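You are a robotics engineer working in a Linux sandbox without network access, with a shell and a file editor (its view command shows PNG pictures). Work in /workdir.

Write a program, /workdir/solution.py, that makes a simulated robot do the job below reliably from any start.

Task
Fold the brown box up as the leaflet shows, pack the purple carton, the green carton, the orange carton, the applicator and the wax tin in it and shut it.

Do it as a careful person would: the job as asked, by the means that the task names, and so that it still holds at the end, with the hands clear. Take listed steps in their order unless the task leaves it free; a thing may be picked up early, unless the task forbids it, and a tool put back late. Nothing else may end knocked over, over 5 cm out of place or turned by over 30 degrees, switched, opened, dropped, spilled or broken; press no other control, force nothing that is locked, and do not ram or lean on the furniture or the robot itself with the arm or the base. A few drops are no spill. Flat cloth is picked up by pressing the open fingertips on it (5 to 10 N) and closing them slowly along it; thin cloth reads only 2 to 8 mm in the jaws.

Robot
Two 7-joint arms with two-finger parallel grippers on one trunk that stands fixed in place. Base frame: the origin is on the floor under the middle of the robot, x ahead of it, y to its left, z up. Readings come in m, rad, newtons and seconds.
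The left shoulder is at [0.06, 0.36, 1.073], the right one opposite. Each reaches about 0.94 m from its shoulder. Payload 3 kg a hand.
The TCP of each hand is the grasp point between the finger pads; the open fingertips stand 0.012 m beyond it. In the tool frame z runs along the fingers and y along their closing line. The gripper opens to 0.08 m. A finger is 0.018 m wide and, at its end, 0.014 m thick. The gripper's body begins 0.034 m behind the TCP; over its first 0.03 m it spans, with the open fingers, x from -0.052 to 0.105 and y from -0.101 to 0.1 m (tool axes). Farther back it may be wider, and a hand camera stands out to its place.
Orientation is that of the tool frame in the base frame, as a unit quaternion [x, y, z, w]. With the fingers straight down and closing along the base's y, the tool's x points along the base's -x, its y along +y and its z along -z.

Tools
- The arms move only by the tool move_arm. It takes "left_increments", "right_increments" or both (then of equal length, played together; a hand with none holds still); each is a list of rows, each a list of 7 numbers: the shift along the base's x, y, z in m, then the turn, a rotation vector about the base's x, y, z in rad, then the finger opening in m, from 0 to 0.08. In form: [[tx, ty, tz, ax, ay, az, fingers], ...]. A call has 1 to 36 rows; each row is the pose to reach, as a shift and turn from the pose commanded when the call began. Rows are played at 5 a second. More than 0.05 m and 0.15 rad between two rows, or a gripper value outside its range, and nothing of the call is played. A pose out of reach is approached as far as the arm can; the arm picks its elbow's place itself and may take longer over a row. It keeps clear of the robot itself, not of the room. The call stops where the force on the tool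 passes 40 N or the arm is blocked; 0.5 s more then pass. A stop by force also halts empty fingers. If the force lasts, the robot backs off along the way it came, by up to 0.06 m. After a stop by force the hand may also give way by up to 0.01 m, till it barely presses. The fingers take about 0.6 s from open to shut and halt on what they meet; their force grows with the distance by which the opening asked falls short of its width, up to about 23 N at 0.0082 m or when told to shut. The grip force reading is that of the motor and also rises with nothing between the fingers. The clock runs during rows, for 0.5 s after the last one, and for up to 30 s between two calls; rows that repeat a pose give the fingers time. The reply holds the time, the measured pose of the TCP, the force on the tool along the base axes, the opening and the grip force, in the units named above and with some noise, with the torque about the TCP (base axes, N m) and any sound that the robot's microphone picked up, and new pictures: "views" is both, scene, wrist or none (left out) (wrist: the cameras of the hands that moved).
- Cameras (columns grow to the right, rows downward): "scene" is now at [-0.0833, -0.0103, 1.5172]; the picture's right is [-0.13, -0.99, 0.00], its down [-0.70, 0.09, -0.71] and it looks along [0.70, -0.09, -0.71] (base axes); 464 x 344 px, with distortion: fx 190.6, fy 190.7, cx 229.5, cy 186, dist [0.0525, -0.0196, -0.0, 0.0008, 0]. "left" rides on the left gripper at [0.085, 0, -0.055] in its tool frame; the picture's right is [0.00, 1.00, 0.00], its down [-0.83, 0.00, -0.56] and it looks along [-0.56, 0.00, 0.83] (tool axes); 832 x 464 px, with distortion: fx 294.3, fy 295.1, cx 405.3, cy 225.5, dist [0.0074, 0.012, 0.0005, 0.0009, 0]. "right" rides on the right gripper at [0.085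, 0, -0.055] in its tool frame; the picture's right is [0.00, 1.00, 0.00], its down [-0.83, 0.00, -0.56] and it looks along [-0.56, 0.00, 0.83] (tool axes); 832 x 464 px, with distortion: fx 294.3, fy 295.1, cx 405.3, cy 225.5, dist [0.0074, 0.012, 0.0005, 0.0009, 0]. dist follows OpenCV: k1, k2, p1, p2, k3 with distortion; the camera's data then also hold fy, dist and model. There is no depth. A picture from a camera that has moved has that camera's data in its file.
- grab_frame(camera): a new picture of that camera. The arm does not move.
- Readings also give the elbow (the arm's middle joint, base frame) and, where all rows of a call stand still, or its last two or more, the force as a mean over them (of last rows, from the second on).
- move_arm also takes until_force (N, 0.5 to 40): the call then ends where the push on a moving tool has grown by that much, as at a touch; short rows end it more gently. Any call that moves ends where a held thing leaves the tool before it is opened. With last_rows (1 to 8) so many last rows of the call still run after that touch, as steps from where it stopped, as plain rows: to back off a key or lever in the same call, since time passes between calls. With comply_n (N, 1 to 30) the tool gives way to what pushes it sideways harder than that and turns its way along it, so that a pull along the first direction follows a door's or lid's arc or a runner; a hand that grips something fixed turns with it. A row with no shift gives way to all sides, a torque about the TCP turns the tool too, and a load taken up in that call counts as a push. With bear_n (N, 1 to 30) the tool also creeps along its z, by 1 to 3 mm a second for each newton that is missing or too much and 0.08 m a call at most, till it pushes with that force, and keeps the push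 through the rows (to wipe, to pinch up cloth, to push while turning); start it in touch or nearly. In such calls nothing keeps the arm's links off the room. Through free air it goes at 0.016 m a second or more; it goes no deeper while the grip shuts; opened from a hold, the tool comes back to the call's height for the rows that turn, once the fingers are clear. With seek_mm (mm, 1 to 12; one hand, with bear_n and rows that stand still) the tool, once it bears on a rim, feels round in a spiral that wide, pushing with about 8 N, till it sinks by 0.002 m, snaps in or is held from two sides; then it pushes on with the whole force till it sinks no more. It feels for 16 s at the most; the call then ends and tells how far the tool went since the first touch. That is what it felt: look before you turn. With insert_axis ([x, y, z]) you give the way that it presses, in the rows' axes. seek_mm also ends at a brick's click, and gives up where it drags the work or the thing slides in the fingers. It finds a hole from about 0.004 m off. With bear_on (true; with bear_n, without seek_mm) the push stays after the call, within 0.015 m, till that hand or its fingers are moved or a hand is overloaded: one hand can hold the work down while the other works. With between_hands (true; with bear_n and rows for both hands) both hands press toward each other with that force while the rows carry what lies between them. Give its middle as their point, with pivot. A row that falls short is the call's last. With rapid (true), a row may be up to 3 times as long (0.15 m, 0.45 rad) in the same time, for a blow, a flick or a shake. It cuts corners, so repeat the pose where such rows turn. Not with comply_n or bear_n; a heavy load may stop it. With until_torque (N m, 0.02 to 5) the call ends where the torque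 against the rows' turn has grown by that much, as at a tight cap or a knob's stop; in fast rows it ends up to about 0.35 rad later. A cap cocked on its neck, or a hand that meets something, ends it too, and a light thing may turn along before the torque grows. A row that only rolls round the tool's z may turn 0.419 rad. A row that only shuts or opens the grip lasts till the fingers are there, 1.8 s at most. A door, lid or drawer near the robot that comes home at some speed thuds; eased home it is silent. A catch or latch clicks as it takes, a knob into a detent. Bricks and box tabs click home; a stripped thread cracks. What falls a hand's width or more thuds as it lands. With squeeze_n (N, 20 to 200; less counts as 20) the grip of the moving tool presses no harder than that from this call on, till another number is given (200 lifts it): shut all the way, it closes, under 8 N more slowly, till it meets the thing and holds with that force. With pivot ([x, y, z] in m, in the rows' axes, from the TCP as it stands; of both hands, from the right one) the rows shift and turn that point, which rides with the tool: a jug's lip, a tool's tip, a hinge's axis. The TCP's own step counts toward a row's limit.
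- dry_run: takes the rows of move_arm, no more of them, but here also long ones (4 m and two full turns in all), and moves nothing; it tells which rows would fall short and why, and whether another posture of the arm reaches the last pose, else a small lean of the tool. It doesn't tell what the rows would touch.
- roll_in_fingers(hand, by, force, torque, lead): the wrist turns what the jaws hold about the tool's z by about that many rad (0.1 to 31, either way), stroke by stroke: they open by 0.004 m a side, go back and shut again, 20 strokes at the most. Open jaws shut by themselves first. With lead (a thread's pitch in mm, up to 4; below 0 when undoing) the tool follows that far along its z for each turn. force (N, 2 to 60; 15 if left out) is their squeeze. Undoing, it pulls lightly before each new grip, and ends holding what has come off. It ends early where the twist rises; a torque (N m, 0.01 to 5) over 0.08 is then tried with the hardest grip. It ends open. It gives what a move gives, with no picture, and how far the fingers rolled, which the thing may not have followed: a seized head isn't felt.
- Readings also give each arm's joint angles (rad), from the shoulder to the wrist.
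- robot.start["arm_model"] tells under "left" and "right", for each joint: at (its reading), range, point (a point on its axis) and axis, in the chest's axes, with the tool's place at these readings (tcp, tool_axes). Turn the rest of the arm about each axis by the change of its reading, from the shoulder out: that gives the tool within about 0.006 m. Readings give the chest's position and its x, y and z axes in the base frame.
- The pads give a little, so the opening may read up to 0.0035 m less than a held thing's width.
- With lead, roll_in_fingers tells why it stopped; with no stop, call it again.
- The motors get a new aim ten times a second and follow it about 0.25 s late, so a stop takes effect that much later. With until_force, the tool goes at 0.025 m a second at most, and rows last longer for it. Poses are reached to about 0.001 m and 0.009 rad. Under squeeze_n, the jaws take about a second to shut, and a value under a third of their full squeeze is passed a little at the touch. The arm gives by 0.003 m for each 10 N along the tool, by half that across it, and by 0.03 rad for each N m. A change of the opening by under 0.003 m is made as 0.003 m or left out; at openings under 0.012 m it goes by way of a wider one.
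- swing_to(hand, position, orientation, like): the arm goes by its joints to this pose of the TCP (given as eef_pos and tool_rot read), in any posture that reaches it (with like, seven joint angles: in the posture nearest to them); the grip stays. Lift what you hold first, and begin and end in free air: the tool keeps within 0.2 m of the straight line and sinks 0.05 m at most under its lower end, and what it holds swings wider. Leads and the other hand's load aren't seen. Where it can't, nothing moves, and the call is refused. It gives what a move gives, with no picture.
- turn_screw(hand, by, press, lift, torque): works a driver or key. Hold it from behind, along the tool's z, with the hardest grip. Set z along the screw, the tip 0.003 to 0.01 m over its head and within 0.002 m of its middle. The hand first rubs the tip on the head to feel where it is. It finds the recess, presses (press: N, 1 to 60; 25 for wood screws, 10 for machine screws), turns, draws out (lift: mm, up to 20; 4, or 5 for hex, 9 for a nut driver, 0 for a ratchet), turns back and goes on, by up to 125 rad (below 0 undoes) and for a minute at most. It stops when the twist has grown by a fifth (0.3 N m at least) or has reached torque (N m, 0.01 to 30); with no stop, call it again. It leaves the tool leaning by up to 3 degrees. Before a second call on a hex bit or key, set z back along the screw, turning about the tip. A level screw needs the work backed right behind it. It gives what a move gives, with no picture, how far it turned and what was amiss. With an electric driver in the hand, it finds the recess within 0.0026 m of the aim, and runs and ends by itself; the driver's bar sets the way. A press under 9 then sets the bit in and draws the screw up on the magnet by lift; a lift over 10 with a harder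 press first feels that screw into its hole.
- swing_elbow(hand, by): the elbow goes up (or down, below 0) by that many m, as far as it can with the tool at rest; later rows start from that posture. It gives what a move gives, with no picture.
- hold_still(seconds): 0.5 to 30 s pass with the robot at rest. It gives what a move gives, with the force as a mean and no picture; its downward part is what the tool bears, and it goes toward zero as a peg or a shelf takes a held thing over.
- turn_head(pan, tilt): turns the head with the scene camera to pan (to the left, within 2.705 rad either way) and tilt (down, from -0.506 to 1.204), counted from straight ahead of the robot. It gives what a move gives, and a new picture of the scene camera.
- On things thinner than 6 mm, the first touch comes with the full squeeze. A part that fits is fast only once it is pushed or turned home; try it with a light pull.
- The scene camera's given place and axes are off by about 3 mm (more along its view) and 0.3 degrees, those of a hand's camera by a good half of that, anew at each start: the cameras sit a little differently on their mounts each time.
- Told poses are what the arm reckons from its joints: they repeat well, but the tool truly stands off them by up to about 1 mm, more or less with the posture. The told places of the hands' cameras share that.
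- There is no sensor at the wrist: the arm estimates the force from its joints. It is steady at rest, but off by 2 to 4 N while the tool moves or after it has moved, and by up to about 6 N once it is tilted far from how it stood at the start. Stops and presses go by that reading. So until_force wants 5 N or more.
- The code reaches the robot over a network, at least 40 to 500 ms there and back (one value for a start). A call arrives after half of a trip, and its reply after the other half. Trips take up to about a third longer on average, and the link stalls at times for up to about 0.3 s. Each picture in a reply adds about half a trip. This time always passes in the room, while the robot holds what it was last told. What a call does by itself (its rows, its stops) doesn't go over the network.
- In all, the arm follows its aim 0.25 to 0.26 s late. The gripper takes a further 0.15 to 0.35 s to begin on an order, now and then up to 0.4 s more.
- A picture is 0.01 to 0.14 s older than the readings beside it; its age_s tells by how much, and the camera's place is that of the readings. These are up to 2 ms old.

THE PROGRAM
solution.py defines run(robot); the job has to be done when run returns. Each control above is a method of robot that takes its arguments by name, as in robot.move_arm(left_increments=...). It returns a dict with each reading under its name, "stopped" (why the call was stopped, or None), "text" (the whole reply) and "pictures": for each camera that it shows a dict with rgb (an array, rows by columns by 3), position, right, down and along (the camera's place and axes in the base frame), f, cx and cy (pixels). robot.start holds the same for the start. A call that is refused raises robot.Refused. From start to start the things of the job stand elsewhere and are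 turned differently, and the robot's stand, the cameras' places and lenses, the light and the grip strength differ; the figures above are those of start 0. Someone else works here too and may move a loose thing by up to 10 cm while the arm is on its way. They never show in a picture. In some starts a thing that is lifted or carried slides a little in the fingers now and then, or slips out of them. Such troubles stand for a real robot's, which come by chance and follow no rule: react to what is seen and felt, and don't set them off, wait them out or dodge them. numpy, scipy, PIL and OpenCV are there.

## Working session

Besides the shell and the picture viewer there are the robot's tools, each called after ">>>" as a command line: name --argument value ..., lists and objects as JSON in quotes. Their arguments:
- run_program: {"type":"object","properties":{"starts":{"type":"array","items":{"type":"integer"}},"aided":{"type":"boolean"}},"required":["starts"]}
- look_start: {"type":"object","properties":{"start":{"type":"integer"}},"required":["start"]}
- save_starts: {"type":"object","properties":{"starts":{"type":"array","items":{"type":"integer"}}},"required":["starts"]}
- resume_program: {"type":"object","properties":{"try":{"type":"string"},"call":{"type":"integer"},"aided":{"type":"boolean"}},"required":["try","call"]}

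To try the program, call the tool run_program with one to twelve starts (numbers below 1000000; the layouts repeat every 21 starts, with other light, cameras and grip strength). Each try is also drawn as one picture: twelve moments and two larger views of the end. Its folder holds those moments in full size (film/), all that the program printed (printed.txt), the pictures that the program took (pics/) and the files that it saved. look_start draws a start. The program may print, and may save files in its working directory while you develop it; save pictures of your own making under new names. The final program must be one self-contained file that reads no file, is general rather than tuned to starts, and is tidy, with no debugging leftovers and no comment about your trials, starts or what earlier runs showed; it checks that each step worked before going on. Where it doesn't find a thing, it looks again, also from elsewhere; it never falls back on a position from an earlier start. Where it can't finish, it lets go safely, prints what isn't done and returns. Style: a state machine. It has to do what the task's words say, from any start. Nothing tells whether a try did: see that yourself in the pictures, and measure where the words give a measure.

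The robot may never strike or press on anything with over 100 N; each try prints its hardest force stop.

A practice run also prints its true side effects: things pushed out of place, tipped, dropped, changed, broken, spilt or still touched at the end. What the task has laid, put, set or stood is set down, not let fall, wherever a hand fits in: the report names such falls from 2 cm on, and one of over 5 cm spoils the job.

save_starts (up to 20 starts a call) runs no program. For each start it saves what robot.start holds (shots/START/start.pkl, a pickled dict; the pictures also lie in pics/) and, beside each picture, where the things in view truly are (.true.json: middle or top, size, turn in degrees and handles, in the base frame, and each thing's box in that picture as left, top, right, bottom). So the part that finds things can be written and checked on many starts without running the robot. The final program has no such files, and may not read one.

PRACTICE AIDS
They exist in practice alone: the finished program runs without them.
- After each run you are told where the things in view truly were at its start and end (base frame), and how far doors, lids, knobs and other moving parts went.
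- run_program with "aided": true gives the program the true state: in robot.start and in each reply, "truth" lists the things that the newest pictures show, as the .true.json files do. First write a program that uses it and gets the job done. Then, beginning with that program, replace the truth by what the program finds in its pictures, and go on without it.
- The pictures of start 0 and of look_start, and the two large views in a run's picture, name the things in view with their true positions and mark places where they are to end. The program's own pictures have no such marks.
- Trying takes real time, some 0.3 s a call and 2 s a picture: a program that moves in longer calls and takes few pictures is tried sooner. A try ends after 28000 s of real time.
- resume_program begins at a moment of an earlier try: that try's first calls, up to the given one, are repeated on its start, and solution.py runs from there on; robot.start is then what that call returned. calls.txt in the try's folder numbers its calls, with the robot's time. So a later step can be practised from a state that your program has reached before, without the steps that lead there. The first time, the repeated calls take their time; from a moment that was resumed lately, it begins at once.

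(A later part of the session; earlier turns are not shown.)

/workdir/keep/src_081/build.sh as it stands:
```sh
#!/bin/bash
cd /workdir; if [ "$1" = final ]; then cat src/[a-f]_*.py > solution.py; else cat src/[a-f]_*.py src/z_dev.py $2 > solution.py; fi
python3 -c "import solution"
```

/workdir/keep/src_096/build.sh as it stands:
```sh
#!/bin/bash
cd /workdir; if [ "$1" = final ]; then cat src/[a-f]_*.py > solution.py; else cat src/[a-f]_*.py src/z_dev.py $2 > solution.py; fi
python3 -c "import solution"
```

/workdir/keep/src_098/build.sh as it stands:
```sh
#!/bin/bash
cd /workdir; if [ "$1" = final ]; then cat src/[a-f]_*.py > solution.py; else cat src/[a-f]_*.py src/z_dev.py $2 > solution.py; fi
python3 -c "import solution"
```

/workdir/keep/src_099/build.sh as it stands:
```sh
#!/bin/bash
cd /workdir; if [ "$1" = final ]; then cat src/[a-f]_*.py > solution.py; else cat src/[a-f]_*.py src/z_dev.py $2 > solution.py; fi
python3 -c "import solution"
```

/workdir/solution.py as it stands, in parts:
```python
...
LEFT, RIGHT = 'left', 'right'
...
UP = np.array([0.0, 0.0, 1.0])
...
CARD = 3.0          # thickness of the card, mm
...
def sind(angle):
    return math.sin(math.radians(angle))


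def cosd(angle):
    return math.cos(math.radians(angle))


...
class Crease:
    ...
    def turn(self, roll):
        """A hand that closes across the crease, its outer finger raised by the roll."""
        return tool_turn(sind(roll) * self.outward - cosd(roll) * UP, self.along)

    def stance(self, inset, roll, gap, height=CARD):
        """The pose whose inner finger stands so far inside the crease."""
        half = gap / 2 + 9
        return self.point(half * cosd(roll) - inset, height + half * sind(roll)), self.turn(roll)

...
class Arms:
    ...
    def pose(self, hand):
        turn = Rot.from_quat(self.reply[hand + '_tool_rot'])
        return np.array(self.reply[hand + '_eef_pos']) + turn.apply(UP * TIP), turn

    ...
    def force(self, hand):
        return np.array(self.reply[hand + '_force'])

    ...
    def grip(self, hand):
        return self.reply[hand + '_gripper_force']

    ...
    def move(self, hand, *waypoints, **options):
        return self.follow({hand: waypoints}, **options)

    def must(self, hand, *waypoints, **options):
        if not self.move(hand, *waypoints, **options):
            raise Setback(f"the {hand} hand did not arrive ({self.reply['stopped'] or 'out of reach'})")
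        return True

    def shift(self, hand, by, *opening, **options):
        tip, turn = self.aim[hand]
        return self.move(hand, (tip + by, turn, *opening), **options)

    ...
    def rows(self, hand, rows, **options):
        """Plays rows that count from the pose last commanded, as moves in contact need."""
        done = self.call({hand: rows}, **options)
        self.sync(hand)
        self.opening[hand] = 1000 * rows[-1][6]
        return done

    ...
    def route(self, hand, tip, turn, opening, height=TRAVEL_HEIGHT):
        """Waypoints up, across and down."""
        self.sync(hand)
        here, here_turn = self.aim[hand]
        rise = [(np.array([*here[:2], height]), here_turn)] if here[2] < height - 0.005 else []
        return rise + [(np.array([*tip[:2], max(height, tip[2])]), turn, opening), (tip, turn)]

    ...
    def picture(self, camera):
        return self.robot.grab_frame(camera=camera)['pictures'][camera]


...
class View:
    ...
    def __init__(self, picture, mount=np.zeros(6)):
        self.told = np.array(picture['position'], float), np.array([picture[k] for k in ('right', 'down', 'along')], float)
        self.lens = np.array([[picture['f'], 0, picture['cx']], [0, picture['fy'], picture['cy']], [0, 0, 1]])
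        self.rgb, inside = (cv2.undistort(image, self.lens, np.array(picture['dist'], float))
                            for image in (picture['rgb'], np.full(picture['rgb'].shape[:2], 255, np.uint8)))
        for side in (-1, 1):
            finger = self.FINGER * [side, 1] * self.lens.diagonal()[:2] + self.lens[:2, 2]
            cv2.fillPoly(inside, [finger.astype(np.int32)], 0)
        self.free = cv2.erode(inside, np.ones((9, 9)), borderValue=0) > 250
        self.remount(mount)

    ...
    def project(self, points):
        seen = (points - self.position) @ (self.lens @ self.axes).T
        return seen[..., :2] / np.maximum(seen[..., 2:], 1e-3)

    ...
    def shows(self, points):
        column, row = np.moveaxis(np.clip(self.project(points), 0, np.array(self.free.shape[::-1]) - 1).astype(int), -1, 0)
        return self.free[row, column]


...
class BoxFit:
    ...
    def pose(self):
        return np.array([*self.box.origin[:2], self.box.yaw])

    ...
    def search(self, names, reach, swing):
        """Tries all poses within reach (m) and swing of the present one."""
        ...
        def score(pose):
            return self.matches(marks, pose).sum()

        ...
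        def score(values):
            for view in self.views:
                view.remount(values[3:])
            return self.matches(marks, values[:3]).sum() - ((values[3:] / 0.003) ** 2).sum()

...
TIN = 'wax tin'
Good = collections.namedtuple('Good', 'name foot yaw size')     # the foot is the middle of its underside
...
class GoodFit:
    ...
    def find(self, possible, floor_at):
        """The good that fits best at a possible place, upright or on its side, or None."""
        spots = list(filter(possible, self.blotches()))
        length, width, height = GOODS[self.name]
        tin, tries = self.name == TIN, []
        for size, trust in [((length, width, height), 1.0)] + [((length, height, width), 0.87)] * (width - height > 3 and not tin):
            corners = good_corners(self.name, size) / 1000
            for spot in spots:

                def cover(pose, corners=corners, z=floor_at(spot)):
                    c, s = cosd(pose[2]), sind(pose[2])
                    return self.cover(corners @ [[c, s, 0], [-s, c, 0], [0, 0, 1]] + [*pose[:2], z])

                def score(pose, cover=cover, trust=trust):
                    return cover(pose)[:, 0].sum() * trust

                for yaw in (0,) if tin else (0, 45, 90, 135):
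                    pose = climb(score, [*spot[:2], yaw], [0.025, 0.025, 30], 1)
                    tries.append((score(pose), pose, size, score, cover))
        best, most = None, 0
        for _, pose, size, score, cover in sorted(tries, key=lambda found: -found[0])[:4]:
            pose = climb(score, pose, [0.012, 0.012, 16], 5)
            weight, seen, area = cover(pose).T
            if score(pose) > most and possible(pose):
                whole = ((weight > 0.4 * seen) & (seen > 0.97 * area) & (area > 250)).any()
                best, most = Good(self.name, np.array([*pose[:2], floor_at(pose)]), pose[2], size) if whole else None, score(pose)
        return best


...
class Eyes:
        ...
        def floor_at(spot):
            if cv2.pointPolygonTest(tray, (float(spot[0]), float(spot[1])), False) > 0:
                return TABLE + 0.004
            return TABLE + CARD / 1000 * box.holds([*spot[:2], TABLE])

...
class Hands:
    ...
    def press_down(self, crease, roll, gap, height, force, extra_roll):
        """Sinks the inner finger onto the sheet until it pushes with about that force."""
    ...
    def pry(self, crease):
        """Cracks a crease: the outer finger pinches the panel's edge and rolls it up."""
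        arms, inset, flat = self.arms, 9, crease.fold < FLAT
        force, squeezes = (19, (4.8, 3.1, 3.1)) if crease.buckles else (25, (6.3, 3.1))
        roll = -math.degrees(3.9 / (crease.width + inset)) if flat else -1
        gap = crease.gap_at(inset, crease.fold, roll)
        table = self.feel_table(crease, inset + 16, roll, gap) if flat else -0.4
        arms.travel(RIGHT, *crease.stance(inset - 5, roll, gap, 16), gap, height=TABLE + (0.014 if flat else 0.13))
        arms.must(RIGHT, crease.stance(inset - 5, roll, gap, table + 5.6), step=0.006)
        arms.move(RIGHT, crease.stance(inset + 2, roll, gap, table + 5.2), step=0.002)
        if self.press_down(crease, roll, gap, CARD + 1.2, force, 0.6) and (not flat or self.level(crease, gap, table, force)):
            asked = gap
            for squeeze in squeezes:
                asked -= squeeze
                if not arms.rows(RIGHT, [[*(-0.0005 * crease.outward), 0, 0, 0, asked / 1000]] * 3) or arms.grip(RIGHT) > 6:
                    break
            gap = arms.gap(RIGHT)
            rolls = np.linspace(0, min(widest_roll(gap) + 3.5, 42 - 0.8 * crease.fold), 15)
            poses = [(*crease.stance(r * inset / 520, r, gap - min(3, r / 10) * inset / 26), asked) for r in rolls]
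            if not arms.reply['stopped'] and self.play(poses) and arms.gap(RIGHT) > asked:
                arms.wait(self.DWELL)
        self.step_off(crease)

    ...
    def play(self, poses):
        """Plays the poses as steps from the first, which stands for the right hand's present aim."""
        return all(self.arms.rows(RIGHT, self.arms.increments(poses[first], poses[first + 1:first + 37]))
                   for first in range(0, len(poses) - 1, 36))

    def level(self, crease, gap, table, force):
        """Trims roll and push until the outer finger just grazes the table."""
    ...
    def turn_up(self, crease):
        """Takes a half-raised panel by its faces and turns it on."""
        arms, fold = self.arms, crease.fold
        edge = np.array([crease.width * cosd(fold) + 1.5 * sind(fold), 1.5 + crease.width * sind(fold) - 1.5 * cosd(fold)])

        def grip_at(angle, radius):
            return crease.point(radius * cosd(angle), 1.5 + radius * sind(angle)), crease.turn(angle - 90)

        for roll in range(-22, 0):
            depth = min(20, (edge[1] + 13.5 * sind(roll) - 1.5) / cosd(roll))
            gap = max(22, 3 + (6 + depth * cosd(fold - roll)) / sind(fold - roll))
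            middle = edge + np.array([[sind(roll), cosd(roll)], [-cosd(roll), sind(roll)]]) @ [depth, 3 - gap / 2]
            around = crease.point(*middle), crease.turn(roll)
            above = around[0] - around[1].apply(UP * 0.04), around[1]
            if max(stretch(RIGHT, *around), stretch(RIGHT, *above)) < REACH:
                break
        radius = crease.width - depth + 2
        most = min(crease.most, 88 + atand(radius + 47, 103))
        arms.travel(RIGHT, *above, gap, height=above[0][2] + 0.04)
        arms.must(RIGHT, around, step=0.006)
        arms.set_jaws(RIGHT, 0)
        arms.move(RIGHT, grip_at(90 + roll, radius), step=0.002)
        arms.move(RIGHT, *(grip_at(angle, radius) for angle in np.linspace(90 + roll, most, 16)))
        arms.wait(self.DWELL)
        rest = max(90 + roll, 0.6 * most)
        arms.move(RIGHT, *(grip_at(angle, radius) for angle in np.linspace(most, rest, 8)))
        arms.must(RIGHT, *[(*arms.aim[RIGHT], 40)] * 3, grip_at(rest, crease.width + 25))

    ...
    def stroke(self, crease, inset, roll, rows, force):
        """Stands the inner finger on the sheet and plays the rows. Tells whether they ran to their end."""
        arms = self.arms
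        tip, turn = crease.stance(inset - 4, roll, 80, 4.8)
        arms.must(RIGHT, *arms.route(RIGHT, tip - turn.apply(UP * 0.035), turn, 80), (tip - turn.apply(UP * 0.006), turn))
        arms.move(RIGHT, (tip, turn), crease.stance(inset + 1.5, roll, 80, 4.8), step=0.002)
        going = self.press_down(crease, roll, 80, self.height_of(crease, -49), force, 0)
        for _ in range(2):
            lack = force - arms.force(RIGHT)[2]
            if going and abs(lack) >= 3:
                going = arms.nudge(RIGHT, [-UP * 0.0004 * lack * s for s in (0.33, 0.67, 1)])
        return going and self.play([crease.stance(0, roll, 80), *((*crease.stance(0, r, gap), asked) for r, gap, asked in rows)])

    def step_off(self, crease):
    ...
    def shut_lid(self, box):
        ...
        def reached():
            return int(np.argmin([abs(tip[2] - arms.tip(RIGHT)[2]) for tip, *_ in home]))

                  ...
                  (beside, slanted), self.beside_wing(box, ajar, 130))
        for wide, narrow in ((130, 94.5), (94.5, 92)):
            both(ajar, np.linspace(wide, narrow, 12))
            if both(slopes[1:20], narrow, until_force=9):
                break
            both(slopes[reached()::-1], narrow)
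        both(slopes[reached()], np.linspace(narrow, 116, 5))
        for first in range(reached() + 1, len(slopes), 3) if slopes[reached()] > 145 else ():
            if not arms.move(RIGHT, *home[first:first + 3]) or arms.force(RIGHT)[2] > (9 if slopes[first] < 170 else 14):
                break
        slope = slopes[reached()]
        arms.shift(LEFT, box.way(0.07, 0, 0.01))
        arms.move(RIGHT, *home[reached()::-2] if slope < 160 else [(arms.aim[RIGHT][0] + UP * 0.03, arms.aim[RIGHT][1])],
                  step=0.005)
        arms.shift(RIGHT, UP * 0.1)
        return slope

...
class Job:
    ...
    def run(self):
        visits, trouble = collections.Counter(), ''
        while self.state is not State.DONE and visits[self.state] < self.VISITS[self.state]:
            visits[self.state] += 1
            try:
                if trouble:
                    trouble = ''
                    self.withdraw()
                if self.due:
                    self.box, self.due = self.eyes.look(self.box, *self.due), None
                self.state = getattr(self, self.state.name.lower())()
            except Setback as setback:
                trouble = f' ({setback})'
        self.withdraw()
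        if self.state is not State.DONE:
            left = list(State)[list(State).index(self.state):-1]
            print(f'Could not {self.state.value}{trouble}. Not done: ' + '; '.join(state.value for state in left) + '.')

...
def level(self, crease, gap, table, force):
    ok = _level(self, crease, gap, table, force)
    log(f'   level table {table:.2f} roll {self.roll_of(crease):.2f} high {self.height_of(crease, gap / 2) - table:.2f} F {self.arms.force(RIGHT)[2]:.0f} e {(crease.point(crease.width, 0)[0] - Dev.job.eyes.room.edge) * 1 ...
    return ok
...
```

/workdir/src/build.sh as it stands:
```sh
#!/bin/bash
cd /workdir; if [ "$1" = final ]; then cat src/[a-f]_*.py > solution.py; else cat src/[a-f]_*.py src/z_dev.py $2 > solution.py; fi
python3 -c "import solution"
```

```bash
cd /workdir; python3 - <<'E'
def rep(f,*pairs):
    p=f'src/{f}.py'; s=open(p).read()
    for a,b in pairs:
        assert s.count(a)==1,(f,a)
        s=s.replace(a,b)
    open(p,'w').write(s)
rep('c_eyes',
("""        self.told = np.array(picture['position'], float), np.array([picture[k] for k in ('right', 'down', 'along')], float)
""","""        axes = np.array([picture[axis] for axis in ('right', 'down', 'along')], float)
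        self.told = np.array(picture['position'], float), axes
"""),
("""        column, row = np.moveaxis(np.clip(self.project(points), 0, np.array(self.free.shape[::-1]) - 1).astype(int), -1, 0)
""","""        pixels = np.clip(self.project(points), 0, np.array(self.free.shape[::-1]) - 1)
        column, row = np.moveaxis(pixels.astype(int), -1, 0)
"""),
("""        tin, tries = self.name == TIN, []
        for size, trust in [((length, width, height), 1.0)] + [((length, height, width), 0.87)] * (width - height > 3 and not tin):
""","""        tin, tries, postures = self.name == TIN, [], [((length, width, height), 1.0)]
        if width - height > 3 and not tin:
            postures.append(((length, height, width), 0.87))
        for size, trust in postures:
"""),
("""                best, most = Good(self.name, np.array([*pose[:2], floor_at(pose)]), pose[2], size) if whole else None, score(pose)
""","""                best = Good(self.name, np.array([*pose[:2], floor_at(pose)]), pose[2], size) if whole else None
                most = score(pose)
"""))
rep('d_hands',
("""        if self.press_down(crease, roll, gap, CARD + 1.2, force, 0.6) and (not flat or self.level(crease, gap, table, force)):
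""","""        standing = self.press_down(crease, roll, gap, CARD + 1.2, force, 0.6)
        if standing and (not flat or self.level(crease, gap, table, force)):
"""),
("""                if not arms.rows(RIGHT, [[*(-0.0005 * crease.outward), 0, 0, 0, asked / 1000]] * 3) or arms.grip(RIGHT) > 6:
""","""                pinch = [*(-0.0005 * crease.outward), 0, 0, 0, asked / 1000]
                if not arms.rows(RIGHT, [pinch] * 3) or arms.grip(RIGHT) > 6:
"""),
("""        edge = np.array([crease.width * cosd(fold) + 1.5 * sind(fold), 1.5 + crease.width * sind(fold) - 1.5 * cosd(fold)])
""","""        edge = np.array([crease.width * cosd(fold) + 1.5 * sind(fold),
                         crease.width * sind(fold) - 1.5 * cosd(fold) + 1.5])
"""),
("""        arms.must(RIGHT, *arms.route(RIGHT, tip - turn.apply(UP * 0.035), turn, 80), (tip - turn.apply(UP * 0.006), turn))
""","""        far, near = (tip - turn.apply(UP * back) for back in (0.035, 0.006))
        arms.must(RIGHT, *arms.route(RIGHT, far, turn, 80), (near, turn))
"""),
("""        return going and self.play([crease.stance(0, roll, 80), *((*crease.stance(0, r, gap), asked) for r, gap, asked in rows)])
""","""        poses = [(*crease.stance(0, r, gap), asked) for r, gap, asked in rows]
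        return going and self.play([crease.stance(0, roll, 80), *poses])
"""),
("""            if not arms.move(RIGHT, *home[first:first + 3]) or arms.force(RIGHT)[2] > (9 if slopes[first] < 170 else 14):
""","""            hardest = 9 if slopes[first] < 170 else 14
            if not arms.move(RIGHT, *home[first:first + 3]) or arms.force(RIGHT)[2] > hardest:
"""),
("""        arms.move(RIGHT, *home[reached()::-2] if slope < 160 else [(arms.aim[RIGHT][0] + UP * 0.03, arms.aim[RIGHT][1])],
                  step=0.005)
""","""        if slope < 160:
            arms.move(RIGHT, *home[reached()::-2], step=0.005)
        else:
            arms.shift(RIGHT, UP * 0.03, step=0.005)
"""))
rep('b_arms',
("""                first = min(end - 1, first + int(re.search(r'row (\\d+)', self.reply['stopped'])[1]) - 1)
""","""                row = re.search(r'row (\\d+)', self.reply['stopped'])
                first = min(end - 1, first + int(row[1]) - 1) if row else end - 1
"""))
rep('f_job',
("""            except Setback as setback:
                trouble = f' ({setback})'
""","""            except Setback as setback:
                trouble = f' ({setback})'
"""))
E
src/build.sh final; grep -c '.\{121,\}' solution.py; grep -n -i "start\b\|run[0-9]\|trial\|debug\|truth\|open(" solution.py | grep -v "start\b.*end\|def increments\|start\[" | cut -c1-140; sed -n '/^class Job/,/def withdraw/p' solution.py | tail -22; grep -n "def shut_lid" -A46 solution.py | tail -27; cp solution.py keep/final_v1.py; cp -r src keep/src_v1
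```

```text
0
256:        self.reply = robot.start
282:        """The rows of move_arm that lead from start through the poses."""
546:    run = np.subtract(end, start)
549:    return [(*(start + share * run), *unit(run)) for share in shares if np.linalg.norm(run) > 6]
629:def climb(score, start, spans, rounds=4):
631:    best = np.array(start, float)
1299:        start = box.folds[ear] - 18
1300:        self.arms.travel(RIGHT, *pushing(start), 0, height=0.84)
1301:        self.arms.must(RIGHT, *map(pushing, np.linspace(start, 146, 18)))
        self.strokes = collections.Counter()    # how often each choice of strokes has come up for a panel
        self.pressed = False    # whether the lid has been pressed home since it was last swung

    def run(self):
        visits, trouble = collections.Counter(), ''
        while self.state is not State.DONE and visits[self.state] < self.VISITS[self.state]:
            visits[self.state] += 1
            try:
                if trouble:
                    trouble = ''
                    self.withdraw()
                if self.due:
                    self.box, self.due = self.eyes.look(self.box, *self.due), None
                self.state = getattr(self, self.state.name.lower())()
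            except Setback as setback:
                trouble = f' ({setback})'
        self.withdraw()
        if self.state is not State.DONE:
            left = list(State)[list(State).index(self.state):-1]
            print(f'Could not {self.state.value}{trouble}. Not done: ' + '; '.join(state.value for state in left) + '.')

    def withdraw(self):
1477-        beside, slanted, _ = self.beside_wing(box, ajar, 160)
1478-        arms.must(LEFT, (tip + box.way(0.06, -0.02, 0.01), turn, 0), (beside + box.way(0.01, -0.02, -0.01), slanted),
1479-                  (beside, slanted), self.beside_wing(box, ajar, 130))
1480-        for wide, narrow in ((130, 94.5), (94.5, 92)):
1481-            both(ajar, np.linspace(wide, narrow, 12))
1482-            if both(slopes[1:20], narrow, until_force=9):
1483-                break
1484-            both(slopes[reached()::-1], narrow)
1485-        both(slopes[reached()], np.linspace(narrow, 116, 5))
1486-        for first in range(reached() + 1, len(slopes), 3) if slopes[reached()] > 145 else ():
1487-            hardest = 9 if slopes[first] < 170 else 14
1488-            if not arms.move(RIGHT, *home[first:first + 3]) or arms.force(RIGHT)[2] > hardest:
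1489-                break
1490-        slope = slopes[reached()]
1491-        arms.shift(LEFT, box.way(0.07, 0, 0.01))
1492-        if slope < 160:
1493-            arms.move(RIGHT, *home[reached()::-2], step=0.005)
1494-        else:
1495-            arms.shift(RIGHT, UP * 0.03, step=0.005)
1496-        arms.shift(RIGHT, UP * 0.1)
1497-        return slope
1498-
1499-    def press_lid(self, box):
1500-        """Presses the lid home and holds it there until its creases have set. Gives its height, mm."""
1501-        arms, turn = self.arms, tool_turn(-UP, box.way(0, 1, 0))
1502-        home = box.point(-25, -45, 52.5), turn
1503-        arms.travel(RIGHT, box.point(-25, -45, 125), turn, 50, height=0.9)
```

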